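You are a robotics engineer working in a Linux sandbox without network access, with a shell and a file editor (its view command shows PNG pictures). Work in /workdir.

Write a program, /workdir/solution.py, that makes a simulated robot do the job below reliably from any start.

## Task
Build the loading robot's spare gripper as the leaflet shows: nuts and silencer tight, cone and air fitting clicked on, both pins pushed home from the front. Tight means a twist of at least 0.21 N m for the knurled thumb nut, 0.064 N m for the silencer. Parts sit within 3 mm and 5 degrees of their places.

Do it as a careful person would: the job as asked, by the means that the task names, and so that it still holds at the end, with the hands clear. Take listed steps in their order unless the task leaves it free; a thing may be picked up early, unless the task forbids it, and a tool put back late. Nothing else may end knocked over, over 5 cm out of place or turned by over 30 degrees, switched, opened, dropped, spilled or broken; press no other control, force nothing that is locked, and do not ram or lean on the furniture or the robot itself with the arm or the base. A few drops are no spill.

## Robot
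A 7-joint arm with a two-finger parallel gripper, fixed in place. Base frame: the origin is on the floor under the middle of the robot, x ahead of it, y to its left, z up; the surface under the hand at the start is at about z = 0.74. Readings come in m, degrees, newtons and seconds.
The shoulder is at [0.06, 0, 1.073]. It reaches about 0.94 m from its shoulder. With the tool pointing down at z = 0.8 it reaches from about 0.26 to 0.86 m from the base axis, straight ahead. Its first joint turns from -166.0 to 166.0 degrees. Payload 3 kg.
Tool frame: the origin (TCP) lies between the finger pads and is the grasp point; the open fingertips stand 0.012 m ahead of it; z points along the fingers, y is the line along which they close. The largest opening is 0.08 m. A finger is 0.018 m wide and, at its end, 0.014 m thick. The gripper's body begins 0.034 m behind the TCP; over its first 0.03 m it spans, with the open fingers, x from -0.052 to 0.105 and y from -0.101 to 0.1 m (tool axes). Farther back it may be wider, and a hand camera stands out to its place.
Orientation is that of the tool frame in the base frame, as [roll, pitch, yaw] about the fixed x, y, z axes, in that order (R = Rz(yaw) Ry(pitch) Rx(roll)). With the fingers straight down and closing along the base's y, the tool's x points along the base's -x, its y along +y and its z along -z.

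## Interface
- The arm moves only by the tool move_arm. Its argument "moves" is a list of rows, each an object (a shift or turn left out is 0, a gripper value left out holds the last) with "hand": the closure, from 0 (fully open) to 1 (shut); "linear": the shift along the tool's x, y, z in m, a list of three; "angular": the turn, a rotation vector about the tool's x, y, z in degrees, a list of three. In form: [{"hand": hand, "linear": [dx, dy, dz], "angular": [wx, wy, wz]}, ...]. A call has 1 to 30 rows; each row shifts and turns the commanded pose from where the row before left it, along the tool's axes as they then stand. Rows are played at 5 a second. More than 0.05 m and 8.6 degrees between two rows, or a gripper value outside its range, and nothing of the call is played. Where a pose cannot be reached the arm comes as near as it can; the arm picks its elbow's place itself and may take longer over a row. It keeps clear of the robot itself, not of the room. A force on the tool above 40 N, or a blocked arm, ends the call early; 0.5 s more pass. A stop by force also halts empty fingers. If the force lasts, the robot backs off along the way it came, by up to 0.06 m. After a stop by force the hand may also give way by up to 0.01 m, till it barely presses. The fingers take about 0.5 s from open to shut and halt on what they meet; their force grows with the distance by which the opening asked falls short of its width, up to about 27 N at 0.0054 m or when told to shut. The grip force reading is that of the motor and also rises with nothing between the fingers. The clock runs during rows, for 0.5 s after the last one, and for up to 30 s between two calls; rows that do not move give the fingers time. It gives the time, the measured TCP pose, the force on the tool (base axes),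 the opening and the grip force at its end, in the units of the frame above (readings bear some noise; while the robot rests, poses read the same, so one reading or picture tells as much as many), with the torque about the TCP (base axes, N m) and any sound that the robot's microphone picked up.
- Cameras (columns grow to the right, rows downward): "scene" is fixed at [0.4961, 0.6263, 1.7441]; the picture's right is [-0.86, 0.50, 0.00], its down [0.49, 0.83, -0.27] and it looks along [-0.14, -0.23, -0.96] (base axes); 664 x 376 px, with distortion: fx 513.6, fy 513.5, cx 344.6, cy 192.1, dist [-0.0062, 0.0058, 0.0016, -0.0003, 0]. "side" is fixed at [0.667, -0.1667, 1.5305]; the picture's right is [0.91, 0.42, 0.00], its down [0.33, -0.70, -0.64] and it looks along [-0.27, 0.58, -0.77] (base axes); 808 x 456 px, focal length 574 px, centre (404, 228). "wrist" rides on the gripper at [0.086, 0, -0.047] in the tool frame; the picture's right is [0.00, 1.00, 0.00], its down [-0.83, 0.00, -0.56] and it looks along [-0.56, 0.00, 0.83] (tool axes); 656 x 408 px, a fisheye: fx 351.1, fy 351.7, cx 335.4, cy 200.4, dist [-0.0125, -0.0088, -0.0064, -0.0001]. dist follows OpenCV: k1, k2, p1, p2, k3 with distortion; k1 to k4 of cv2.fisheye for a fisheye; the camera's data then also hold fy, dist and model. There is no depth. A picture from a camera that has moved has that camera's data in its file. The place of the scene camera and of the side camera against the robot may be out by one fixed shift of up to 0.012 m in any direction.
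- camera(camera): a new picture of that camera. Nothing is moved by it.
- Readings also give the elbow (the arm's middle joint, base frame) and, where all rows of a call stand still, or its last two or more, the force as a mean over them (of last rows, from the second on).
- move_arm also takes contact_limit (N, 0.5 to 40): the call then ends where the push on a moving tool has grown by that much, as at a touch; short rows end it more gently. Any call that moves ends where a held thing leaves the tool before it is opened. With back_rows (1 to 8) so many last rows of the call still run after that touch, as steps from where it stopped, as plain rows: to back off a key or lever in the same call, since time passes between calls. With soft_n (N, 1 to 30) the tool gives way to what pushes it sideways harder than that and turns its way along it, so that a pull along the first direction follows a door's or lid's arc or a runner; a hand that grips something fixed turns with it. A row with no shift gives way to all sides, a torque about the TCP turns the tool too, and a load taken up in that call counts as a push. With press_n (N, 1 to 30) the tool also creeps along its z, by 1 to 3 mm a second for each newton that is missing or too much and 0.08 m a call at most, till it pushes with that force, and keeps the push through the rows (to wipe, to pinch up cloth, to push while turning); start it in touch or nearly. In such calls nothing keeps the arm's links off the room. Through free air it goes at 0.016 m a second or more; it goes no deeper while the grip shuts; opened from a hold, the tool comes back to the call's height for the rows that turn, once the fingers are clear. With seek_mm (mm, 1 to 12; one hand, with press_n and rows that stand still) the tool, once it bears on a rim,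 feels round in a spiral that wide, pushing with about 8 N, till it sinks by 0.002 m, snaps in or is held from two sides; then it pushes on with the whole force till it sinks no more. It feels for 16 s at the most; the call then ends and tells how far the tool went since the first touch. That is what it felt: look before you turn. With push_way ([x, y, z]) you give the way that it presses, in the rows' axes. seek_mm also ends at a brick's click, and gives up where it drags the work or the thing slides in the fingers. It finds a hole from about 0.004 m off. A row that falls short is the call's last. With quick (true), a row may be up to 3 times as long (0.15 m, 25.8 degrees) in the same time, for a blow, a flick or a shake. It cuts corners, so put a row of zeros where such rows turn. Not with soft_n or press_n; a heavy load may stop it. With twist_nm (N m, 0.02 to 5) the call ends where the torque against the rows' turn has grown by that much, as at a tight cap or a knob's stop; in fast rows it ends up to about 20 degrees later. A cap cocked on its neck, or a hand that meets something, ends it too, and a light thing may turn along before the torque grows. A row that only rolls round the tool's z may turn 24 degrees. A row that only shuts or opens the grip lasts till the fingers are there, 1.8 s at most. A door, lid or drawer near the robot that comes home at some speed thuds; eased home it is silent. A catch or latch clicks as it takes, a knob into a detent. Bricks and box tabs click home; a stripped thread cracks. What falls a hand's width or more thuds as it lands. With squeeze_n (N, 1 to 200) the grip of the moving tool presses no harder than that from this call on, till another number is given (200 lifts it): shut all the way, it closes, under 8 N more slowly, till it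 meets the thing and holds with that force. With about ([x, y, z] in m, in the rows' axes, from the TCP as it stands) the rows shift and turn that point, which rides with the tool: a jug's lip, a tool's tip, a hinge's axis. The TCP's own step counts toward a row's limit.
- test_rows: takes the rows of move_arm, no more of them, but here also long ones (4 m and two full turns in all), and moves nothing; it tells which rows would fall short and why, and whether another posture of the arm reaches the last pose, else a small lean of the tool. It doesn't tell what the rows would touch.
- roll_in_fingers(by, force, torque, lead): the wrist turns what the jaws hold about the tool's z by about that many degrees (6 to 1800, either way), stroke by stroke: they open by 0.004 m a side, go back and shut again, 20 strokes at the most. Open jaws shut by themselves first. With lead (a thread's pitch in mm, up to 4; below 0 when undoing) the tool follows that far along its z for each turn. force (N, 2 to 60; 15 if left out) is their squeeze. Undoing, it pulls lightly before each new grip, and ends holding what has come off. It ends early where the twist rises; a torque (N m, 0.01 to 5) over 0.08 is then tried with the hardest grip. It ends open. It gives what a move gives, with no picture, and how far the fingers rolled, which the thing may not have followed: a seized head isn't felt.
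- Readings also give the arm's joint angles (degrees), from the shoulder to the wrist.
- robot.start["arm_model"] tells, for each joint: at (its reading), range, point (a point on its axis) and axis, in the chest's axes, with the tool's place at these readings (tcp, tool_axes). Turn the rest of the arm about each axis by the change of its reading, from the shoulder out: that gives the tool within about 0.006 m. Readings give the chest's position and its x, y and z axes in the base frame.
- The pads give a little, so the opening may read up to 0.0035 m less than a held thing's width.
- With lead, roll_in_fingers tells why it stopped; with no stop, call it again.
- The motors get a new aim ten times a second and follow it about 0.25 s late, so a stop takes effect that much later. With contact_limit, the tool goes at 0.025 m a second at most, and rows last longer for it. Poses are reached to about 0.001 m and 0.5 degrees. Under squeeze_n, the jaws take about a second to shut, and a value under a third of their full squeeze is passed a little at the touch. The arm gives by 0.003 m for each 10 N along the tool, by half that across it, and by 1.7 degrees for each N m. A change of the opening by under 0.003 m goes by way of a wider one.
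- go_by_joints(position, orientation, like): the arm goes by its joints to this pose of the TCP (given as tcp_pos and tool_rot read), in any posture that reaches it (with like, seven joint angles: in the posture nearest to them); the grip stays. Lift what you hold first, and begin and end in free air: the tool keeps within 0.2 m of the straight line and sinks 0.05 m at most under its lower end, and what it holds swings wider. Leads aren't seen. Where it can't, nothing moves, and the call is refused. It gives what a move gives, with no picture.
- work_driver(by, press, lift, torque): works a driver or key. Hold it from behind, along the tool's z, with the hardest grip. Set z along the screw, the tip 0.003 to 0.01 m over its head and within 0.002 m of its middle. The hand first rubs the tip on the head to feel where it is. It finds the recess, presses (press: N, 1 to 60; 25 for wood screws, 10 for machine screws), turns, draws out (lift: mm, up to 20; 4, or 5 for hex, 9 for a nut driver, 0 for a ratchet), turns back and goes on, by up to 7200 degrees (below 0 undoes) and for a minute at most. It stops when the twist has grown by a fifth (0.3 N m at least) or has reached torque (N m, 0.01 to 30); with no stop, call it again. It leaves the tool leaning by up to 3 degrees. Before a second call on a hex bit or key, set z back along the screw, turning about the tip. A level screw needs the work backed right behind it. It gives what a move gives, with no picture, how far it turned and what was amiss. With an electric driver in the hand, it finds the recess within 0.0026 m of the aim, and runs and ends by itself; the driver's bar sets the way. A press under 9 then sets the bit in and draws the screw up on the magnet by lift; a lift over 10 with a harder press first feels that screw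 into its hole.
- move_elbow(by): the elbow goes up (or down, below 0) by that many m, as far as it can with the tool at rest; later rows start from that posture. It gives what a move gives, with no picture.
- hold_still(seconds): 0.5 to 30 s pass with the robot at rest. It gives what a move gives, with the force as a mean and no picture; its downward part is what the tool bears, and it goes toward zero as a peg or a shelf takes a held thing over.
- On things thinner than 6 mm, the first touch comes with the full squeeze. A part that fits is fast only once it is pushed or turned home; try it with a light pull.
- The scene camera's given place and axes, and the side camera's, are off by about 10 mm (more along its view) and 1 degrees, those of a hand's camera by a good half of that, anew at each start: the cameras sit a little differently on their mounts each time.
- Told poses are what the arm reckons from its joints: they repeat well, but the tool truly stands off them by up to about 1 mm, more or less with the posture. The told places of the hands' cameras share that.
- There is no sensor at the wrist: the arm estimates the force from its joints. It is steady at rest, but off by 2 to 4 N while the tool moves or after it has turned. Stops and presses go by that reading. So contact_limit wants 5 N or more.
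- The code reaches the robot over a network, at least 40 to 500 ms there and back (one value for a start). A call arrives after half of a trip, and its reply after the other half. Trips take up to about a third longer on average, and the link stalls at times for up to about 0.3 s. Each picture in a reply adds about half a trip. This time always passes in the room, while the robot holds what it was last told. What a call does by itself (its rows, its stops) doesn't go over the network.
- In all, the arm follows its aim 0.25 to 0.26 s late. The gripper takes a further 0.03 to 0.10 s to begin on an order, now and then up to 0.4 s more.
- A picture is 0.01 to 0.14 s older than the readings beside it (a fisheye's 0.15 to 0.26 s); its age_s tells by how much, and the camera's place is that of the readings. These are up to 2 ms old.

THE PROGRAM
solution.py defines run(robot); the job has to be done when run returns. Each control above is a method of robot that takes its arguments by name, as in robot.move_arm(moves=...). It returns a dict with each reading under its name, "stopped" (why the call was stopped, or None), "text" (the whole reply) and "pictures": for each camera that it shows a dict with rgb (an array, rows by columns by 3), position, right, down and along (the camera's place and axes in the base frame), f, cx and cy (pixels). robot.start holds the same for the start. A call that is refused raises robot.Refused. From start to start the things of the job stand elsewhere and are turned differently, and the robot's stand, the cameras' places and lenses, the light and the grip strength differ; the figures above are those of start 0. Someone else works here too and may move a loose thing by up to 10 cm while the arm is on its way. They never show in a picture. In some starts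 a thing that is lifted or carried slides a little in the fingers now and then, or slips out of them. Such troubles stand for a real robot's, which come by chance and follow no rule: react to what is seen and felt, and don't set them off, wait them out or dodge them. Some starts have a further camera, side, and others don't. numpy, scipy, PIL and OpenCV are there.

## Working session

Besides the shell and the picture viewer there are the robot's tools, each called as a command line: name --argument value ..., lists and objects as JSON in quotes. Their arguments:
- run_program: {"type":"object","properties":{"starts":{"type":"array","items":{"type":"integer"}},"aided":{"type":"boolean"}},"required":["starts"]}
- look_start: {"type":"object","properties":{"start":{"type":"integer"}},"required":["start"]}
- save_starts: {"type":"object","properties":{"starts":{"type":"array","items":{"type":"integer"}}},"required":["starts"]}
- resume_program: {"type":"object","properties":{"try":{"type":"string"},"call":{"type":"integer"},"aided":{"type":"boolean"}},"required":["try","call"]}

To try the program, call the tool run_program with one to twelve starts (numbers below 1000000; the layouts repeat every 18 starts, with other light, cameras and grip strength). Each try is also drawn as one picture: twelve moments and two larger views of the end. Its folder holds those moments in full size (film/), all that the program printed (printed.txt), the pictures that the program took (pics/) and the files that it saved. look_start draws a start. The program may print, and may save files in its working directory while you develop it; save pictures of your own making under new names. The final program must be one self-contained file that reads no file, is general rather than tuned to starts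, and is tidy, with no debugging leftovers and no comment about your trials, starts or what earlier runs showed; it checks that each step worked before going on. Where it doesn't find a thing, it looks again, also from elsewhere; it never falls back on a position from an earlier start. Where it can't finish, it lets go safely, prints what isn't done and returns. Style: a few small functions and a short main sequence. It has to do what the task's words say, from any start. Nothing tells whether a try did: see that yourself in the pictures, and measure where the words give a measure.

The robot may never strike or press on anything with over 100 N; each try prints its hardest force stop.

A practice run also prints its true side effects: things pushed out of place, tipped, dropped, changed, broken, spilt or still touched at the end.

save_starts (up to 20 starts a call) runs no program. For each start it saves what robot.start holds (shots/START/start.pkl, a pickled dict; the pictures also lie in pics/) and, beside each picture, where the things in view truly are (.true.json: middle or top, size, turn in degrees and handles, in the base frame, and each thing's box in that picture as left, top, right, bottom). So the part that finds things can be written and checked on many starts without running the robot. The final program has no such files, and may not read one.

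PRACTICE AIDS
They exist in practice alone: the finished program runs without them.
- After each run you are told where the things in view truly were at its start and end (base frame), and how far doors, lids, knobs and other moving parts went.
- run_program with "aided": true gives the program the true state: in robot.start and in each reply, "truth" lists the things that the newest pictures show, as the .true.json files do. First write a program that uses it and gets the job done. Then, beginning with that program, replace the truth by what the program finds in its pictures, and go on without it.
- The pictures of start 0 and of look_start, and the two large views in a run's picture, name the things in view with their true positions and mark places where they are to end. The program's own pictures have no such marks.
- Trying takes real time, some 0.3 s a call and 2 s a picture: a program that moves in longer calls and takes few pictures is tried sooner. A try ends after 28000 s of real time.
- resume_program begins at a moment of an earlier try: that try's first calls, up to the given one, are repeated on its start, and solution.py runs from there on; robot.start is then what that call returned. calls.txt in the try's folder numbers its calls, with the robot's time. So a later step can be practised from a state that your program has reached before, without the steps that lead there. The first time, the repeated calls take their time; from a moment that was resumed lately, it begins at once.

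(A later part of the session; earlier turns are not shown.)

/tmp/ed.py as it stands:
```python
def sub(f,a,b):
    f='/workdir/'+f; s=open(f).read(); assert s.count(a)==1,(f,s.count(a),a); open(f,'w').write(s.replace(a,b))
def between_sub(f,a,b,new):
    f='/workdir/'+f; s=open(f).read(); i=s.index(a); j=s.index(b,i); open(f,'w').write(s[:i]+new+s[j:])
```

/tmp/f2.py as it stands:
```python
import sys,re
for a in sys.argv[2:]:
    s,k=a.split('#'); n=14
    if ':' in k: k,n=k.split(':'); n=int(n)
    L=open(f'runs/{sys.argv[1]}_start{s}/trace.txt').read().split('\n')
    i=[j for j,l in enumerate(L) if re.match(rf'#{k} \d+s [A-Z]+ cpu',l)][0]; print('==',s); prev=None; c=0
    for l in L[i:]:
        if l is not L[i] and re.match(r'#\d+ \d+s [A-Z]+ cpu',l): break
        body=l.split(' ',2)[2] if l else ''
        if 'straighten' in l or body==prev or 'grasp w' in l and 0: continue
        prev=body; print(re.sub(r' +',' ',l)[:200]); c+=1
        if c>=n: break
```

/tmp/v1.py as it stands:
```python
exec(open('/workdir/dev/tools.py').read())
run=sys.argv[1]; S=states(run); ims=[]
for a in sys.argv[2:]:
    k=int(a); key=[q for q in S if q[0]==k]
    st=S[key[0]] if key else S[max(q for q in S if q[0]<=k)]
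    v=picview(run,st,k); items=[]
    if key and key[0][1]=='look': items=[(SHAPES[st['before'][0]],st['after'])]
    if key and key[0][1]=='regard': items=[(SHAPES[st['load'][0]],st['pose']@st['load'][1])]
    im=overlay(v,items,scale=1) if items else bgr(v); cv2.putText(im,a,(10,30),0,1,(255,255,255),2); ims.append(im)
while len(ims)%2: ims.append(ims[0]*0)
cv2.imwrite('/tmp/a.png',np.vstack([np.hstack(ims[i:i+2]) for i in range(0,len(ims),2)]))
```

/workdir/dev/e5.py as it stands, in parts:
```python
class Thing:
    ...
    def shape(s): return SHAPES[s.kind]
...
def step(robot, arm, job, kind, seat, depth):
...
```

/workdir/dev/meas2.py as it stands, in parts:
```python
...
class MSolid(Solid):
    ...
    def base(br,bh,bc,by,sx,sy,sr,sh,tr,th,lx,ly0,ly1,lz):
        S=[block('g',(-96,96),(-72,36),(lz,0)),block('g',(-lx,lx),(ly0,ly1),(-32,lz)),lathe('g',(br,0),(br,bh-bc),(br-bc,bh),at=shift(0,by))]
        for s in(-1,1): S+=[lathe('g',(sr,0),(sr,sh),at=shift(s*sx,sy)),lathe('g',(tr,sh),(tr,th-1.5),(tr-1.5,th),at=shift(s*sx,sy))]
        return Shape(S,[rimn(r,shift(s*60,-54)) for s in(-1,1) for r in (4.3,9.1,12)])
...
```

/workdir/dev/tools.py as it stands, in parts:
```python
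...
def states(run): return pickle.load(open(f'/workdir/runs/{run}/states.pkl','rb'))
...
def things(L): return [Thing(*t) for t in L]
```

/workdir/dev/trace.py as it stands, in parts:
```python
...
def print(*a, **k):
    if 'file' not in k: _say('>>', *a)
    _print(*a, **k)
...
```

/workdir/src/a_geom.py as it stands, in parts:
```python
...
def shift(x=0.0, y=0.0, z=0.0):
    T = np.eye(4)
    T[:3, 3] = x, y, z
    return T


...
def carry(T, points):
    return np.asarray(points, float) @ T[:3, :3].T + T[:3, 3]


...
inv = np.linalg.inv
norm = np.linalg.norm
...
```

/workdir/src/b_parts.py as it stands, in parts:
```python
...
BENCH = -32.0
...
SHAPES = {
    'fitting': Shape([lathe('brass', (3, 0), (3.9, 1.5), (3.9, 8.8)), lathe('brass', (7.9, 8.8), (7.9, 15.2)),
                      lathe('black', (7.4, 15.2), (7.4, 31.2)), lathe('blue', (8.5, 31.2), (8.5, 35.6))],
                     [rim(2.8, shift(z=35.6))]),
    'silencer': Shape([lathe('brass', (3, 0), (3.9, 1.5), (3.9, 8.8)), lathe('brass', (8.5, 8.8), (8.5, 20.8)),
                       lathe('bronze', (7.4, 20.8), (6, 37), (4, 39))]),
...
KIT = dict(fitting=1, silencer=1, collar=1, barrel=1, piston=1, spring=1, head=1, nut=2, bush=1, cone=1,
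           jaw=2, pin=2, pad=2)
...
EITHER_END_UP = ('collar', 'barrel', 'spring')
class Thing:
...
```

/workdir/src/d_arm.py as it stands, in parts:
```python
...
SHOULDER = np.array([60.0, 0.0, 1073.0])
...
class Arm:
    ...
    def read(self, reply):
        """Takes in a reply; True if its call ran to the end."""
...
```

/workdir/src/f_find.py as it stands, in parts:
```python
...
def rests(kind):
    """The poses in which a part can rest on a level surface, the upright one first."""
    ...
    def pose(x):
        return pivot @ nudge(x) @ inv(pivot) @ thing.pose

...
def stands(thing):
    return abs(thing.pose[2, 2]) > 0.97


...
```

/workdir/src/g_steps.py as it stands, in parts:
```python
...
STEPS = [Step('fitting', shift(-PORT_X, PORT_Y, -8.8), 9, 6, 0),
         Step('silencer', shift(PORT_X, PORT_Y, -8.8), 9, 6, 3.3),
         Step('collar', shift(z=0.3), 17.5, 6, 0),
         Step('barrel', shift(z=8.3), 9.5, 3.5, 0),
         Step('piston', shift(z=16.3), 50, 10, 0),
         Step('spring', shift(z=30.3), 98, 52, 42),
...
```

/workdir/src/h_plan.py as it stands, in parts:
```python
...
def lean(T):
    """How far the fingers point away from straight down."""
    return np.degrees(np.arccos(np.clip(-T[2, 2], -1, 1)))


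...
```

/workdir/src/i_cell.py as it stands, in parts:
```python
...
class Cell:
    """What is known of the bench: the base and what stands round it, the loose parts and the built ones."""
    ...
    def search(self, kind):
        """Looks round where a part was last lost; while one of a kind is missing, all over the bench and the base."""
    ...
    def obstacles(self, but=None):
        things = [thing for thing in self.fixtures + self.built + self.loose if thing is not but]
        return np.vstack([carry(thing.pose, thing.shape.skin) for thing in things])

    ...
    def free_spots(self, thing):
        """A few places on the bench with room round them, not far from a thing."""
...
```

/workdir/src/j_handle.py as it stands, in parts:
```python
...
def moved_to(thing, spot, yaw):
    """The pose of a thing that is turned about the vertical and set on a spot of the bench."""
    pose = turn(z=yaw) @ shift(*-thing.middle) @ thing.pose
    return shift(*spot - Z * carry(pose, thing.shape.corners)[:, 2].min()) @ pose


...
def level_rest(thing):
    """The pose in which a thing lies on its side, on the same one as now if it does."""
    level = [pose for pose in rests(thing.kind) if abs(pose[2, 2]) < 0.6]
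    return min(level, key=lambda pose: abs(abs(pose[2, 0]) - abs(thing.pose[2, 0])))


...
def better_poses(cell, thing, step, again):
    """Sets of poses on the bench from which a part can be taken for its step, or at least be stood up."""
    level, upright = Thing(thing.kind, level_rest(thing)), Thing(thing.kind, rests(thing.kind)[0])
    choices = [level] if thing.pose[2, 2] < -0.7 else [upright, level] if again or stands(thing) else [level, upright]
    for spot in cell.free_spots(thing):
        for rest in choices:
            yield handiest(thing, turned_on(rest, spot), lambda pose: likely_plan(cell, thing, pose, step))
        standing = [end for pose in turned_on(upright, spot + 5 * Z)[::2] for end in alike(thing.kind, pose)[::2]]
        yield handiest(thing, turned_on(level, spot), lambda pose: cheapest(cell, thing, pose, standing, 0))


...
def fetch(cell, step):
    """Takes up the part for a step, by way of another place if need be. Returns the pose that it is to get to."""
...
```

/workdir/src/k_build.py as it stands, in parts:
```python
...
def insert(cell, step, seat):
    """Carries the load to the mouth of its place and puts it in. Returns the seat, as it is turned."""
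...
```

```bash
cd /workdir; python3 - <<'P'
exec(open('/tmp/ed.py').read())
sub('src/j_handle.py','''    choices = [level] if thing.pose[2, 2] < -0.7 else [upright, level] if again or stands(thing) else [level, upright]
    for spot in cell.free_spots(thing):
        for rest in choices:
''','''    choices = [upright, level] if again or stands(thing) else [level, upright]
    for spot in cell.free_spots(thing):
        for rest in [level] if thing.pose[2, 2] < -0.7 or step.kind == 'pin' else choices:
''')
P
cat > dev/recov.py <<'P'
"""recov.py SEED N [kinds]: kinematic test of fetch() for parts that lie anyhow on the bench"""
import sys; sys.path.insert(0,'/workdir/dev')
exec(open('/workdir/dev/tools.py').read())
rng=np.random.default_rng(int(sys.argv[1])); kinds=sys.argv[3:] or list(KIT)
class A:
    def reaches(s,*a): return True
def cell_of(st):
    c=Cell.__new__(Cell); c.base=st['base']; c.floor=c.base[2,3]+BENCH; c.arm=A(); c.failed_grips=[]; c.load=None; c.lost_at=None
    c.built,c.loose,c.fixtures=[things(st[n]) for n in ('built','loose','fixtures')]; return c
Cell.search=lambda c,k:None
look_closely=lambda *a:True
def grasp(c,t,p): c.loose=[o for o in c.loose if o is not t]; log.append(f"{p.grips.__name__[0]}{lean(p.hand):.0f}/{lean(p.end@inv(p.held)):.0f}c{p.cost:.0f}>z{p.end[2,2]:.1f}"); c.t=t
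def set_down(c,p):
    k=c.t.kind; p=shift(z=c.floor-carry(p,SHAPES[k].corners)[:,2].min())@p
    if k in EITHER_END_UP and rng.random()<.5 and abs(p[2,2])<.5: p=p@SHAPES[k].flip
    c.loose.append(Thing(k,p))
R=[d.split('/')[-1] for d in glob.glob('/workdir/runs/01[45]_start*') if os.path.exists(d+'/states.pkl')]
for n in range(int(sys.argv[2])):
    kind=kinds[n%len(kinds)]
    while True:
        run_=R[rng.integers(len(R))]; S=[(k,st) for k,st in states(run_).items() if k[1]=='build' and STEPS[len(st['built'])-1].kind==kind and any(t[0]==kind for t in st['loose'])]
        if S: break
    k,st=S[-1]; c=cell_of(st); step=STEPS[len(c.built)-1]; t=[t for t in c.loose if t.kind==kind][0]; c.loose=[o for o in c.loose if o.kind!=kind]
    RS=rests(kind); RS=[r for r in RS if abs(r[2,2])<.6]*3+[r for r in RS if r[2,2]<-.9 and kind not in('piston','jaw','silencer')]+([RS[0]@SHAPES[kind].flip] if kind=='pad' else [])
    while True:
        u=rng.random(); at=(1-u)*t.middle+u*carry(c.base,step.seat[:3,3])+rng.normal(0,55,3); at[2]=c.floor
        new=Thing(kind,moved_to(Thing(kind,RS[rng.integers(len(RS))]),at,rng.uniform(0,360)))
        l=carry(inv(c.base),at); ly=carry(inv(c.fixtures[-1].pose),at)
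        if l[1]>-235 and not(ly[1]>-15 and abs(ly[0])<215) and cKDTree(c.obstacles()).query(carry(new.pose,new.shape.skin))[0].min()>3 and not(abs(l[0])<113 and -80<l[1]<48): break
    c.loose.append(new); log=[]; z0=new.pose[2,2]; t0=time.time()
    try: fetch(c,step); res='ok'
    except Trouble as e: res='FAIL '+str(e); pickle.dump((run_,k,kind,new.pose),open(f'/tmp/rf_{sys.argv[1]}_{n}.pkl','wb'))
    print(n,kind,l[:2].round().astype(int),f'z{z0:.1f} r{norm((at-SHOULDER)[:2]):.0f}',' '.join(log),res,f'{time.time()-t0:.0f}s',flush=True)
P
export OMP_NUM_THREADS=1; (timeout 550 python3 dev/recov.py 1 39 > /tmp/r1.txt 2>&1 &) ; timeout 550 python3 dev/recov.py 2 39 > /tmp/r2.txt 2>&1; cat /tmp/r1.txt /tmp/r2.txt
```

```text
0 fitting [186  17] z-1.0 r517 h45/47c26>z0.0 h43/45c18>z1.0 ok 147s
1 silencer [  -9 -137] z-0.2 r396 h1/2c6>z-0.2 h44/48c24>z1.0 ok 23s
2 collar [ -88 -104] z0.0 r501 h0/6c14>z0.0 h55/35c20>z1.0 h0/0c3>z1.0 ok 40s
3 barrel [-173 -126] z0.0 r467 h40/50c25>z1.0 ok 1s
4 piston [-164   97] z-0.1 r709 h12/13c24>z-0.1 h48/50c23>z1.0 h0/0c1>z1.0 ok 18s
5 spring [-126 -201] z0.0 r466 h30/60c24>z1.0 ok 2s
6 head [ -99 -142] z0.0 r440 h30/60c38>z1.0 h0/0c3>z1.0 ok 11s
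7 nut [140 -51] z-1.0 r404 h35/55c32>z0.0 h35/55c12>z1.0 ok 17s
8 bush [-120 -125] z0.0 r376 h30/60c39>z1.0 h0/0c3>z1.0 ok 14s
9 cone [-136  -59] z0.0 r601 h20/20c18>z0.0 h30/60c14>z1.0 ok 10s
10 jaw [-33 125] z0.0 r731 h15/0c23>z0.0 h55/35c19>z1.0 ok 43s
11 pin [211 -39] z0.0 r491 p0/0c17>z0.0 h0/43c12>z0.0 ok 15s
12 pad [-160  -15] z-1.0 r558 h55/35c36>z0.0 h45/45c15>z1.0 ok 75s
13 fitting [138   0] z0.0 r626 h2/6c17>z0.0 h38/50c21>z1.0 ok 31s
14 silencer [164 -10] z-0.2 r514 h1/2c8>z-0.2 h49/43c26>z1.0 ok 21s
15 collar [-352  -34] z0.0 r637 h40/50c19>z1.0 h0/0c2>z1.0 ok 20s
16 barrel [-188   64] z0.0 r652 h0/9c10>z0.0 h40/50c35>z1.0 ok 10s
17 piston [-107   65] z-0.1 r711 p15/15c24>z-0.1 h43/55c30>z1.0 h0/0c1>z1.0 ok 8s
18 spring [-172  100] z0.0 r653 h30/60c21>z1.0 ok 1s
19 head [-102 -105] z0.0 r501 h30/60c13>z1.0 ok 1s
20 nut [-386  -64] z0.6 r719 h0/55c8>z1.0 ok 0s
0 fitting [272 -75] z0.0 r491 h12/13c22>z0.0 h48/40c22>z1.0 ok 35s
1 silencer [176   6] z-0.2 r532 h4/4c9>z-0.2 h49/43c25>z1.0 ok 22s
2 collar [-152 -121] z0.0 r486 h0/6c8>z0.0 h40/50c19>z1.0 h0/0c2>z1.0 ok 55s
3 barrel [-223   80] z0.0 r605 h0/6c8>z0.0 h50/40c29>z1.0 ok 11s
4 piston [-368  -88] z-0.1 r618 h48/50c22>z1.0 h0/0c1>z1.0 ok 10s
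5 spring [-141   34] z0.0 r648 h40/50c15>z1.0 ok 3s
6 head [  30 -104] z0.0 r520 h40/50c14>z1.0 ok 1s
7 nut [-167  -33] z-1.0 r580 h35/55c32>z0.0 h30/60c14>z1.0 ok 43s
8 bush [-207  121] z0.0 r738 h0/2c10>z0.0 h50/40c18>z1.0 h0/0c3>z1.0 ok 43s
9 cone [-132   -1] z-0.6 r580 p30/30c24>z-0.6 h1/1c4>z-0.6 h1/1c2>z-0.6 h1/1c2>z-0.6 h1/1c2>z-0.6 FAIL the cone cannot be turned upright 47s
10 jaw [ 29 171] z0.0 r795 h21/15c31>z0.0 h55/35c19>z1.0 ok 43s
11 pin [215 -50] z0.0 r493 h0/2c8>z0.0 h0/30c13>z0.0 ok 81s
12 pad [174 174] z-1.0 r703 h35/55c51>z0.0 h30/60c15>z1.0 ok 14s
13 fitting [116 148] z0.0 r721 h22/22c19>z0.0 h43/45c18>z1.0 ok 33s
14 silencer [188 -30] z-0.2 r505 h1/2c4>z-0.2 h49/43c22>z1.0 ok 22s
15 collar [-54 -97] z0.0 r508 h0/6c18>z0.0 h55/35c24>z1.0 h0/0c2>z1.0 ok 56s
16 barrel [-362  -51] z0.0 r447 h15/16c27>z0.0 h35/55c23>z1.0 ok 8s
```

```bash
cd /workdir; python3 - <<'P'
exec(open('/tmp/ed.py').read())
sub('src/j_handle.py','if abs(pose[2, 2]) < 0.6]','if abs(pose[2, 2]) < 0.3]')
sub('src/j_handle.py','[level] if thing.pose[2, 2] < -0.7 or','[level] if thing.pose[2, 2] < -0.5 or')
exec(open('dev/tools.py').read())
for k in KIT: print(k,[(round(float(r[2,2]),2),round(float(r[2,0]),2)) for r in rests(k)])
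P
export OMP_NUM_THREADS=1; (timeout 3000 python3 dev/recov.py 3 60 cone pad pin jaw nut bush fitting silencer > /tmp/r3.txt 2>&1 &) ; python3 /tmp/f2.py 018 '213#717:40' '220#417:30' '212#259:14' '228#243:12' '226#327:12'| cut -c1-200
```

```text
fitting [(1.0, 0.0), (0.03, 0.63), (-1.0, -0.0)]
silencer [(1.0, 0.0), (-0.15, -0.29), (-1.0, -0.0)]
collar [(1.0, 0.0), (0.0, -0.1)]
barrel [(1.0, 0.0), (0.0, -0.1)]
piston [(1.0, 0.0), (-0.13, 0.87), (-1.0, -0.0)]
spring [(1.0, 0.0), (0.0, -0.1)]
head [(1.0, 0.0), (0.0, -0.0), (0.0, -1.0), (-1.0, -0.0)]
nut [(1.0, 0.0), (0.58, -0.72), (0.0, -0.1), (-1.0, -0.0)]
bush [(1.0, 0.0), (0.0, 0.47), (-1.0, -0.0)]
cone [(1.0, 0.0), (0.0, 0.47), (-0.55, 0.53), (-1.0, -0.0)]
jaw [(1.0, 0.0), (0.0, -0.0), (-0.03, -1.0), (-1.0, -0.0)]
pin [(1.0, 0.0), (0.0, -0.47), (-1.0, -0.0)]
pad [(1.0, 0.0), (0.0, -0.0), (0.0, 1.0)]
== 213
#717 1297s PISTON cpu 151
#719 1301s look True [0.8, 0.78] moved [-0.2 0.1 -0. 0. -0. 1.1] err [-0.3 0.2 0.1] tilt 0
#720 1301s plan holds piston[-213, -63, 24] 0.73 c0.9 lean 0/0 roll -18/-23 w11.8 at [-0. -0. 99.]
#726 1310s grasp w 11.6 off [-0. -0.2 0.5 0. 0.1 0.2] F [0.4 0. 0.7] g 29.2
#729 1316s DROP row 9 of 12 [ -0. 0. 189.]
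#730 1317s >> Trying again: the piston slipped out of the fingers.
#732 1319s inspect None [(-0.0, 0.12), (28.3, 0.11), (50.5, 0.11)] err [127.8 48.9 75.4] tilt 117
#734 1322s inspect 0.1 [(0.1, 0.93), (2.8, 0.52), (8.4, 0.36)] err [-1. -0.5 0.4] tilt 0
#740 1330s stock 3 [] missing {'piston': 1} [('piston', [-128, -49, -3], 117)]
#764 1372s stock 12 [] missing {'piston': 1} [('piston', [-128, -49, -3], 117)]
#778 1400s strays 41 s ['piston[-128, -50, -4]z-0.5 0.43', 'piston[-124, -49, -1]z-0.5 0.33', 'piston[-110, -28, -29]z-0.9 0.33']
#778 1400s stock 18 ['piston[-128, -50, -4]z-0.5 0.43 err [ 0.2 -0.7 -0.8] tilt 117'] missing {} []
#780 1436s look False [0.34, 0.22] moved [-1.8 -0.1 -0.7 0.3 0.2 0.2] err [ 0.3 -1.2 1. ] tilt 117
#780 1436s FORGET piston[-128, -50, -2]z-0.5 0.43 err [ 0.3 -1.2 1. ] tilt 117
#786 1444s stock 3 [] missing {'piston': 1} [('piston', [-128, -49, -3], 117)]
#808 1479s stock 12 [] missing {'piston': 1} [('piston', [-128, -49, -3], 117)]
#822 1506s strays 46 s ['piston[-128, -49, -3]z-0.5 0.52', 'piston[-128, -49, -3]z-0.5 0.49', 'piston[-109, 3, -27]z-0.4 0.31']
#822 1506s stock 18 ['piston[-128, -49, -3]z-0.5 0.52 err [-0.3 -0.2 -0.1] tilt 117'] missing {} []
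#824 1541s look False [0.33, 0.35] moved [ 3.6 6.2 9.5 0.1 -1.1 0.6] err [-9.4 -7.2 0.6] tilt 117
#824 1541s FORGET piston[-137, -56, -2]z-0.5 0.52 err [-9.4 -7.2 0.6] tilt 117
#830 1550s stock 3 [] missing {'piston': 1} [('piston', [-128, -49, -3], 117)]
#852 1585s stock 12 [] missing {'piston': 1} [('piston', [-128, -49, -3], 117)]
#866 1614s strays 43 s ['piston[-128, -49, -4]z-0.5 0.52', 'piston[-132, -50, -6]z-0.5 0.40', 'piston[-101, -30, -30]z-1.0 0.32']
#866 1614s stock 18 ['piston[-128, -49, -4]z-0.5 0.52 err [-0.4 0.1 -0.5] tilt 117'] missing {} []
#868 1649s look True [0.39, 0.39] moved [-0.5 -0.9 -0.8 -0.2 -0.9 -0.4] err [ 0.3 -1. 0.6] tilt 117
#868 1649s plan holds piston[-127, -50, -2]z-0.5 0.52 None
#869 1649s plan pinches piston[-127, -50, -2]z-0.5 0.52 c5.1 lean 0/0 roll 39/-26 w22.51731129015809 at [ 1.6 -19.1 25.5]
#882 1673s >> Trying again: the fingers did not close on the piston.
#884 1676s inspect None [(0.9, 0.01), (16.7, 0.14), (52.4, 0.13)] err [121.4 42.5 75.4] tilt 117
#886 1680s inspect 0.2 [(0.2, 0.92), (2.8, 0.5), (8.9, 0.37)] err [-1. -0.5 0.4] tilt 0
#892 1689s stock 3 [] missing {'piston': 1} [('piston', [-121, -43, -3], 117)]
#912 1721s stock 12 [] missing {'piston': 1} [('piston', [-121, -43, -3], 117)]
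#926 1746s FAILED piston 
#926 1746s >> Stopped: gave up.
#926 1746s >> Not fitted: piston, spring, head, nut, nut, bush, cone, jaw, jaw, pin, pin, pad, pad.

== 220
#417 875s PISTON cpu 344
#419 879s look True [0.83, 0.82] moved [ 0.1 0.2 -0.1 -0. -0. -0.1] err [-0.8 0.4 0. ] tilt 0
#420 879s plan holds piston[-108, -142, 24] 0.82 c0.9 lean 0/0 roll -19/-24 w11.8 at [-0. -0. 99.]
#426 889s grasp w 11.6 off [-0.1 0.3 0.3 -0.4 -0.1 0.1] F [-1.4 -0.6 0.5] g 35.1
#429 895s DROP row 8 of 11 [ -0. 0. 189.]
#430 896s >> Trying again: the piston slipped out of the fingers.
#432 899s inspect None [(0.3, 0.08), (38.3, 0.22), (37.9, 0.21)] err [27.4 34.1 16.3] tilt 0
#434 902s inspect 0.3 [(0.3, 0.54), (3.4, 0.31), (11.5, 0.24)] err [-1.6 0.1 0.3] tilt 0
#440 911s stock 3 [] missing {'piston': 1} [('piston', [-27, -34, 56], 0)]
#460 946s stock 12 [] missing {'piston': 1} [('piston', [-27, -34, 56], 0)]
#472 972s strays 41 s ['piston[-28, -34, 56] 0.64', 'piston[-28, -34, 56] 0.63', 'piston[-28, -34, 68]z-1.0 0.49']
#472 972s stock 18 ['piston[320, 162, 24]z-1.0 0.53 err [347.7 196.3 -32. ] tilt 0'] missing {} []
#474 1009s look False [0.15, 0.17] moved [ 5.5 -7.5 -0. -0. 0. 2.7] err [355. 190.5 -32. ] tilt 0
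#474 1009s FORGET piston[328, 156, 24]z-1.0 0.53 err [355. 190.5 -32. ] tilt 0
#482 1022s stock 3 [] missing {'piston': 1} [('piston', [-27, -34, 56], 0)]
#500 1056s stock 12 [] missing {'piston': 1} [('piston', [-27, -34, 56], 0)]
#514 1086s strays 39 s ['piston[-287, -241, -34]z0.1 0.22', 'piston[-277, -241, -34]z0.1 0.22', 'piston[326, -110, 24]z0.8 0.22']
#514 1086s stock 18 [] missing {'piston': 1} [('piston', [-27, -34, 56], 0)]
#536 1155s stock 9 [] missing {'piston': 1} [('piston', [-27, -34, 56], 0)]
#550 1184s strays 36 s ['piston[-390, -240, -31]z-0.0 0.22', 'piston[-316, -240, -32]z0.0 0.22', 'piston[-325, -240, -32]z0.0 0.22']
#550 1184s stock 15 [] missing {'piston': 1} [('piston', [-27, -34, 56], 0)]
#572 1253s stock 9 [] missing {'piston': 1} [('piston', [-27, -34, 56], 0)]
#584 1280s FAILED piston 
#584 1280s >> Stopped: gave up.
#584 1280s >> Not fitted: piston, spring, head, nut, nut, bush, cone, jaw, jaw, pin, pin, pad, pad.

== 212
#259 382s PISTON cpu 42
#261 385s look True [0.74, 0.77] moved [-0.6 -0.2 -0. -0. 0. 2.8] err [ 0.3 -0.4 0.1] tilt 0
#262 385s plan holds piston[-195, 120, 24] 0.73 c0.9 lean 0/0 roll -26/-20 w11.8 at [ 0. -0. 99.]
#267 393s grasp w 11.7 off [0.5 0.3 0.4 0.1 0.2 0. ] F [ 0.9 -1.6 -0.2] g 35.3
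#269 398s ! ['heard: thud']
#270 399s DROP row 10 of 13 [ 0. -1. 188.]
#271 400s >> Trying again: the piston slipped out of the fingers.
#273 402s inspect None [(1.7, 0.02), (36.5, 0.14), (14.7, 0.13)] err [ 38. -23.4 16.4] tilt 0
#275 404s inspect -0.4 [(-0.4, 0.88), (2.4, 0.56), (8.8, 0.37)] err [-0.8 -0. 0.4] tilt 0
#283 415s stock 3 [] missing {'piston': 1} [('piston', [-38, 23, 56], 0)]
#303 448s stock 12 [] missing {'piston': 1} [('piston', [-38, 23, 56], 0)]
#319 474s strays 30 s ['piston[-38, 24, 56] 0.51', 'piston[-30, 45, -27]z-0.0 0.46', 'piston[0, 44, -20]z-0.1 0.35']
#319 474s stock 18 [] missing {'piston': 1} [('piston', [-38, 23, 56], 0)]
#337 531s stock 9 [] missing {'piston': 1} [('piston', [-38, 23, 56], 0)]
== 228
#243 407s PISTON cpu 46
#245 412s look True [0.8, 0.83] moved [ 0.2 0.4 -0. -0. -0. -6. ] err [ 0.4 0.4 -0.6] tilt 0
#246 412s plan holds piston[-353, 144, 24] 0.69 c8.3 lean 20/20 roll -67/-21 w11.8 at [-0. 0. 99.]
#252 422s grasp w 11.7 off [ 0.2 0. 0.2 -0.1 0. -0.1] F [0.8 0.6 0.6] g 25.0
#255 430s DROP row 17 of 18 [ -0. -0. 189.]
#256 431s >> Trying again: the piston slipped out of the fingers.
#258 433s inspect None [(-0.3, 0.18), (51.3, 0.21), (44.4, 0.19)] err [-20.6 6.1 -31.3] tilt 26
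#260 436s inspect 0.3 [(0.3, 0.8), (3.2, 0.44), (11.7, 0.41)] err [-0.8 -0.9 -0.3] tilt 180
#268 449s stock 3 [] missing {'piston': 1} [('piston', [21, -6, 104], 26)]
#286 480s stock 12 [] missing {'piston': 1} [('piston', [21, -6, 104], 26)]
#298 502s strays 36 s ['piston[21, -6, 104]z0.9 0.65', 'piston[27, -8, 116]z0.9 0.41', 'piston[24, -7, 111]z0.9 0.38']
#298 502s stock 18 [] missing {'piston': 1} [('piston', [21, -6, 104], 26)]
== 226
#327 558s COLLAR cpu 70
#331 566s look True [0.84, 0.83] moved [ 0.1 0.3 -0. -0. 0. -1. ] err [ 0.2 0.3 -1. ] tilt 0
#332 566s plan holds collar[-373, -58, -28] 0.84 c2.8 lean 0/0 roll -35/-15 w50.6 at [-0. -0. 15.]
#338 576s grasp w 49.2 off [ 0.1 0.1 0. -0.3 -0.2 0.3] F [ 1.6 -0.2 -2. ] g 35.4
#341 583s DROP row 14 of 18 [ -0. 0. 130.]
#342 584s >> Trying again: the collar slipped out of the fingers.
#344 587s inspect None [(1.0, 0.07), (2.3, 0.07), (16.0, 0.04)] err [78.3 -5.3 -0.6] tilt 0
#352 599s stock 3 [] missing {'collar': 1} [('collar', [-78, 5, 5], 0)]
#374 634s stock 12 [] missing {'collar': 1} [('collar', [-78, 5, 5], 0)]
#388 658s strays 26 s ['collar[-85, 5, -9]z-0.6 0.55', 'collar[-85, 5, -9]z-0.6 0.54', 'collar[-85, 5, -9]z0.6 0.53']
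#388 658s stock 18 [] missing {'collar': 1} [('collar', [-78, 5, 5], 0)]
#410 722s stock 9 [] missing {'collar': 1} [('collar', [-78, 5, 5], 0)]
```

```bash
cd /workdir; cat dev/v1.py; python3 dev/v1.py 018_start213 780 824 018_start226:388 018_start228:260
```

```text
"""v1.py RUN call... (or RUN:call) -> /tmp/a.png"""
exec(open('/workdir/dev/tools.py').read())
run=sys.argv[1]; ims=[]
if os.path.exists('/tmp/a.png'): os.remove('/tmp/a.png')
for a in sys.argv[2:]:
    if ':' in a: run,a=a.split(':')
    S=states(run); calls=[int(l.split()[0][1:]) for l in open(f'/workdir/runs/{run}/log.txt') if l.split()[1]=='camera']
    k=max(c for c in calls if c<=int(a)); key=[q for q in S if q[0]==k]
    st=S[key[0]] if key else S[max(q for q in S if q[0]<=k)]
    v=picview(run,st,k); items=[]
    if key and key[0][1]=='look': items=[(SHAPES[st['before'][0]],st['after'])]
    if key and key[0][1]=='regard': items=[(SHAPES[st['load'][0]],st['pose']@st['load'][1])]
    im=overlay(v,items,scale=1) if items else bgr(v); cv2.putText(im,f'{run[9:]}:{k}',(10,30),0,.8,(255,255,255),2); ims.append(im)
while len(ims)%2: ims.append(ims[0]*0)
cv2.imwrite('/tmp/a.png',np.vstack([np.hstack(ims[i:i+2]) for i in range(0,len(ims),2)]))
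```

View /tmp/a.png

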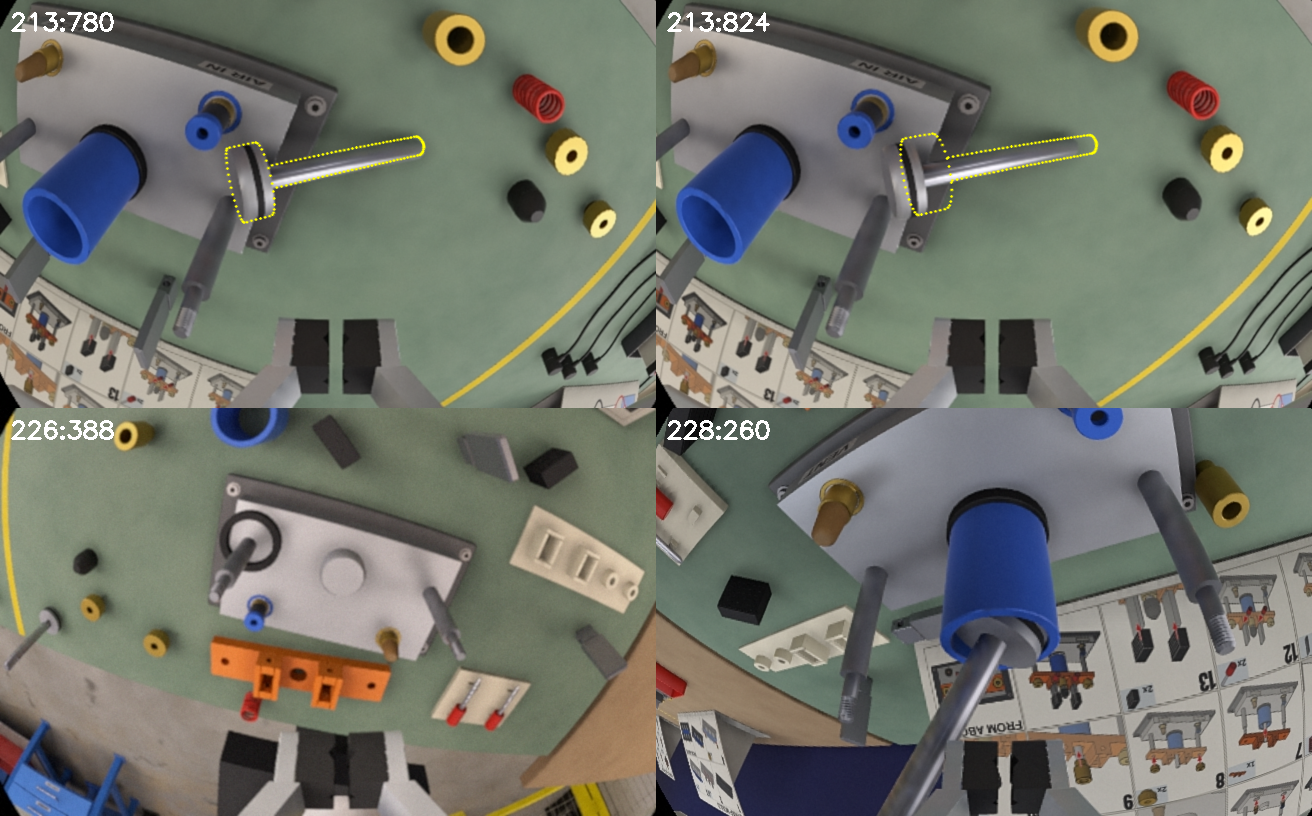

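```bash
cd /workdir; grep -H "  look " runs/01[4568]_start*/trace.txt | python3 -c "
import sys,re
for l in sys.stdin:
    m=re.search(r'runs/(\S+)/trace.txt:#(\d+).*look (\w+) \[([-\d.]+), ([-\d.]+)\] moved \[(.*?)\]( err \[(.*?)\] tilt (\S+))?',l)
    s=max(float(m[4]),float(m[5]))
    if s<0.55 or m[3]=='False':
        e=m[8] and max(abs(float(x)) for x in m[8].split())
        print(m[1][2:],m[2],m[3],m[4],m[5],'moved',round(max(abs(float(x)) for x in m[6].split()[:3]),1),'err',e,m[9])
"; cat /tmp/r3.txt
```

```text
4_start36 737 False -0.02 0.31 moved 9.2 err 9.8 74
4_start40 193 False 0.03 0.03 moved 9.4 err 80.0 0
4_start42 443 False 0.0 0.0 moved 0.1 err 78.3 0
4_start46 190 False 0.01 0.01 moved 9.5 err 86.7 0
4_start48 297 False 0.0 0.0 moved 0.0 err 83.0 0
5_start109 248 False 0.0 0.0 moved 0.9 err None None
5_start111 629 False 0.0 0.0 moved 0.0 err None None
5_start113 197 False 0.02 0.02 moved 6.9 err None None
5_start117 74 False 0.0 0.0 moved 0.0 err None None
5_start121 61 False 0.0 0.0 moved 0.0 err None None
5_start121 929 False 0.03 0.16 moved 10.6 err None None
5_start123 259 False 0.03 0.0 moved 2.7 err None None
5_start123 488 True 0.51 0.46 moved 1.7 err None None
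5_start125 261 True 0.54 0.31 moved 1.6 err None None
5_start125 289 True 0.48 0.46 moved 0.9 err None None
5_start125 293 True 0.46 0.5 moved 1.7 err None None
5_start125 297 True 0.43 0.48 moved 1.1 err None None
5_start125 301 True 0.52 0.52 moved 0.2 err None None
5_start125 305 True 0.42 0.49 moved 0.3 err None None
5_start125 309 True 0.48 0.42 moved 0.8 err None None
5_start125 313 True 0.48 0.47 moved 0.2 err None None
5_start125 317 True 0.48 0.46 moved 0.6 err None None
6_start199 860 False 0.46 0.35 moved 0.8 err 15.9 63
6_start199 1228 False 0.06 0.53 moved 7.5 err 2.9 16
6_start201 234 False 0.04 0.09 moved 9.5 err 50.8 0
6_start205 1201 False 0.04 0.1 moved 7.2 err 217.4 45
8_start213 780 False 0.34 0.22 moved 1.8 err 1.2 117
8_start213 824 False 0.33 0.35 moved 9.5 err 9.4 117
8_start213 868 True 0.39 0.39 moved 0.9 err 1.0 117
8_start216 564 True 0.49 0.46 moved 0.5 err 2.8 48
8_start216 988 False 0.15 0.16 moved 10.5 err 112.7 0
8_start216 1361 False 0.44 0.47 moved 3.8 err 8.6 90
8_start216 1449 False 0.43 0.43 moved 3.9 err 8.5 90
8_start216 1542 False 0.43 0.45 moved 4.0 err 8.6 90
8_start216 1631 False 0.44 0.45 moved 3.9 err 8.6 90
8_start216 1717 False 0.45 0.46 moved 3.1 err 8.8 90
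8_start216 1810 False 0.4 0.41 moved 3.8 err 8.4 90
8_start216 1898 False 0.43 0.44 moved 4.5 err 8.7 90
8_start216 1964 False 0.19 0.57 moved 3.8 err 9.1 90
8_start219 1177 False 0.15 0.28 moved 9.7 err 10.4 0
8_start220 474 False 0.15 0.17 moved 7.5 err 355.0 0
8_start223 1223 False 0.44 0.46 moved 1.9 err 7.7 90
8_start226 174 False 0.0 0.0 moved 0.3 err None None
8_start229 853 False 0.07 0.19 moved 12.0 err 23.7 92
8_start229 1088 False 0.32 0.38 moved 4.1 err 7.1 90
8_start229 1175 False 0.31 0.3 moved 1.1 err 8.2 90
8_start229 1262 False 0.29 0.34 moved 3.8 err 8.1 90
8_start229 1351 False 0.28 0.34 moved 6.0 err 8.0 90
8_start229 1438 False 0.3 0.32 moved 5.5 err 8.0 90
8_start229 1529 False 0.27 0.36 moved 4.0 err 8.0 90
8_start229 1617 False 0.29 0.32 moved 2.9 err 8.2 90
8_start229 1706 False 0.33 0.31 moved 1.5 err 8.1 90
0 cone [-222   67] z0.0 r727 h0/2c1>z0.0 h35/55c14>z1.0 ok 9s
1 pad [-11 111] z0.0 r585 h35/55c16>z1.0 ok 3s
```

```bash
cd /workdir; python3 dev/v1.py 018_start216 1361 018_start229:1088 018_start223:1223 018_start229:853; python3 /tmp/f2.py 018 '216#1250:34' '229#976:26'| cut -c1-200
```

```text
== 216
#1250 2208s PAD cpu 861
#1254 2216s look True [0.84, 0.84] moved [ 0.6 -0.7 0.2 -0.1 0. 0. ] err [-1.7 0.2 0.4] tilt 124
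#1254 2216s plan holds pad[-6, 225, -16]z0.5 0.73 None
#1255 2216s plan pinches pad[-6, 225, -16]z0.5 0.73 c4.3 lean 0/0 roll -47/-16 w51.648286320772556 at [ 3.3 -0. 19. ]
#1256 2216s plan pinches pad[-6, 225, -16]z0.5 0.73 c4.3 lean 0/0 roll -47/-35 w51.648286320772556 at [ 3.3 -0. 19. ]
#1261 2226s grasp w 33.7 off [-0.4 -0.2 -0.3 -0. 0.2 0.2] F [ 1.3 0.2 -2.3] g 10.1
#1261 2226s set down at [-180.8 70.9 -23.8]
#1264 2232s DROP row 8 of 12 [-194. 69. 65.]
#1265 2233s >> Trying again: the pad slipped out of the fingers.
#1267 2236s inspect None [(0.1, 0.02), (20.1, 0.09), (16.0, 0.08)] err [61.2 0.4 0.4] tilt 0
#1269 2238s inspect -1.1 [(-1.1, 0.83), (3.6, 0.39), (8.2, 0.31)] err [-0.8 0.4 0.4] tilt 0
#1277 2250s stock 3 ['pad[-136, 117, -24]z0.0 0.90 err [-1.4 0.1 0.5] tilt 90'] missing {} []
#1279 2255s look True [0.92, 0.92] moved [ 0.1 -0.5 0.3 -0.2 0. -0. ] err [-1.5 -0.4 0.6] tilt 90
#1280 2255s plan holds pad[-137, 116, -24]z0.0 0.90 c16.5 lean 35/55 roll 49/47 w40.8 at [ 9.8 -0. 27. ]
#1287 2269s grasp w 40.0 off [-0. 0.5 0.7 -0.2 -0. -0.3] F [-1.1 -0.8 0.1] g 29.8
#1290 2274s regard True 21 [-0.9 -0.2 0.7 0. 2.1 -0. ] 0.86 0.86 err [-2.3 -0.2 0.3] tilt 180
#1294 2296s ! ['the tool went since the first touch: [-0.0007, -0.002, 0.0004]']
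#1297 2315s ! ['the tool went since the first touch: [-0.0021, 0.001, 0.0001]']
#1300 2334s ! ['the tool went since the first touch: [-0.0028, 0.0004, 0.0002]']
#1301 2336s push False [37.6, 30.0, 30.2, 29.9] at [-4.1 -5.6 30. ] F [-0.2 -0.7 2. ] J [20, 15, 7, 122, 53, 76, -138]
#1303 2337s regard True 21 [ 0.2 -0. -0. -0. -0.8 0. ] 0.89 0.89 err [-2.5 -0.5 0.7] tilt 178
#1306 2358s ! ['the tool went since the first touch: [-0.0004, -0.0018, 0.0003]']
#1309 2377s ! ['the tool went since the first touch: [0.0003, -0.0023, 0.0002]']
#1312 2396s ! ['the tool went since the first touch: [-0.0021, 0.0006, 0.0]']
#1313 2397s push False [37.6, 29.8, 30.0, 29.6, 30.0] at [-1.9 -7.3 30. ] F [1.6 0.6 3.3] J [16, 15, 11, 122, 52, 76, -138]
#1315 2398s regard True 21 [-0.1 -0. 0. -0. -0.2 0.1] 0.87 0.88 err [-2.2 -0.2 -0. ] tilt 178
#1320 2421s ! ['the tool went since the first touch: [-0.0019, 0.0008, 0.0]']
#1323 2440s ! ['the tool went since the first touch: [0.0018, -0.0013, 0.0]']
#1326 2459s ! ['the tool went since the first touch: [0.0017, -0.001, 0.0]']
#1327 2460s push False [37.5, 29.8, 30.1] at [ 1.8 -1. 30.1] F [-0.2 0.5 0.2] J [13, 16, 14, 121, 50, 75, -136]
#1328 2461s >> Trying again: the pad does not go into its place.
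#1328 2461s set down at [-219.9 5. -5.1]
#1331 2468s regard True 27 [ 0.3 0. -0.2 -0.1 -0.3 0.1] 0.97 0.97 err [-1.8 0. -0.6] tilt 125
#1337 2479s inspect None [(-0.6, 0.05), (15.1, 0.13), (23.3, 0.12)] err [61.2 0.4 0.4] tilt 0
== 229
#976 1895s PAD cpu 165
#978 1900s look True [0.95, 0.95] moved [ 0. 0.4 -0.2 -0.1 -0. -0. ] err [ 0. -0. 0.2] tilt 90
#978 1900s plan holds pad[118, 144, -24]z-0.0 0.82 None
#979 1900s plan holds pad[118, 144, -24]z-0.0 0.82 c10.3 lean 15/15 roll -36/-28 w40.8 at [ 8.7 0. 27. ]
#980 1900s plan holds pad[118, 144, -24]z-0.0 0.82 c10.7 lean 15/15 roll -36/-100 w40.8 at [ 8.7 0. 27. ]
#987 1925s grasp w 40.0 off [ 0.2 0.1 0.2 -0. 0.1 -0.2] F [ 0.8 -1. 0.4] g 29.7
#987 1925s set down at [376.8 -48.5 -22.6]
#990 1932s DROP row 10 of 15 [331. -36. 9.]
#991 1934s >> Trying again: the pad slipped out of the fingers.
#993 1938s inspect None [(-0.1, 0.07), (23.7, 0.16), (32.5, 0.16)] err [60.5 -0.6 0. ] tilt 0
#995 1941s inspect -0.2 [(-0.2, 0.78), (2.0, 0.57), (7.2, 0.31)] err [-1.5 -0.6 0. ] tilt 0
#1003 1956s stock 3 ['pad[286, 12, -24]z-0.0 0.96 err [0.3 0.5 0.2] tilt 90'] missing {} []
#1005 1965s look True [0.95, 0.95] moved [-0. 0.1 0.3 -0.3 0.3 0. ] err [-0.1 0.5 0.3] tilt 90
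#1006 1965s plan holds pad[286, 12, -24]z0.0 0.96 c23.2 lean 30/60 roll 99/42 w40.8 at [ 9.7 0. 27.1]
#1013 1981s grasp w 40.0 off [-0.3 -0.1 0. 0.1 0. 0.4] F [-1.5 -0. 3.4] g 30.6
#1016 1986s regard True 21 [-0.6 -0. -0.3 0. 2.1 -0. ] 0.71 0.74 err [-0.9 0.2 0.5] tilt 179
#1019 2008s ! ['the tool went since the first touch: [-0.0001, -0.002, 0.0001]']
#1022 2029s ! ['the tool went since the first touch: [-0.0008, -0.0012, 0.0001]']
#1025 2049s ! ['the tool went since the first touch: [-0.0006, -0.0016, 0.0002]']
#1026 2050s push False [38.1, 30.7, 30.4, 30.1, 30.6] at [ 1.3 -8.5 30.6] F [-1.1 0.3 -0.6] J [-22, 24, 55, 126, 46, 65, -131]
#1028 2052s regard True 21 [-0.1 -0. -0. -0. 0.3 0.1] 0.75 0.77 err [-1. 0.1 0.4] tilt 178
#1032 2075s ! ['the tool went since the first touch: [0.0016, -0.0014, 0.0]']
#1035 2095s ! ['the tool went since the first touch: [-0.0004, -0.0015, 0.0001]']
#1038 2115s ! ['the tool went since the first touch: [-0.0017, 0.0002, 0.0]']
#1039 2117s push False [38.5, 30.3, 30.6, 30.4] at [ 0.4 -4.7 30.4] F [ 0.4 0.1 -1.7] J [-21, 25, 55, 126, 46, 65, -131]
#1041 2118s regard True 21 [-0.1 -0. -0. -0.1 -0. 0. ] 0.72 0.74 err [-0.8 -0. 0.9] tilt 178
```

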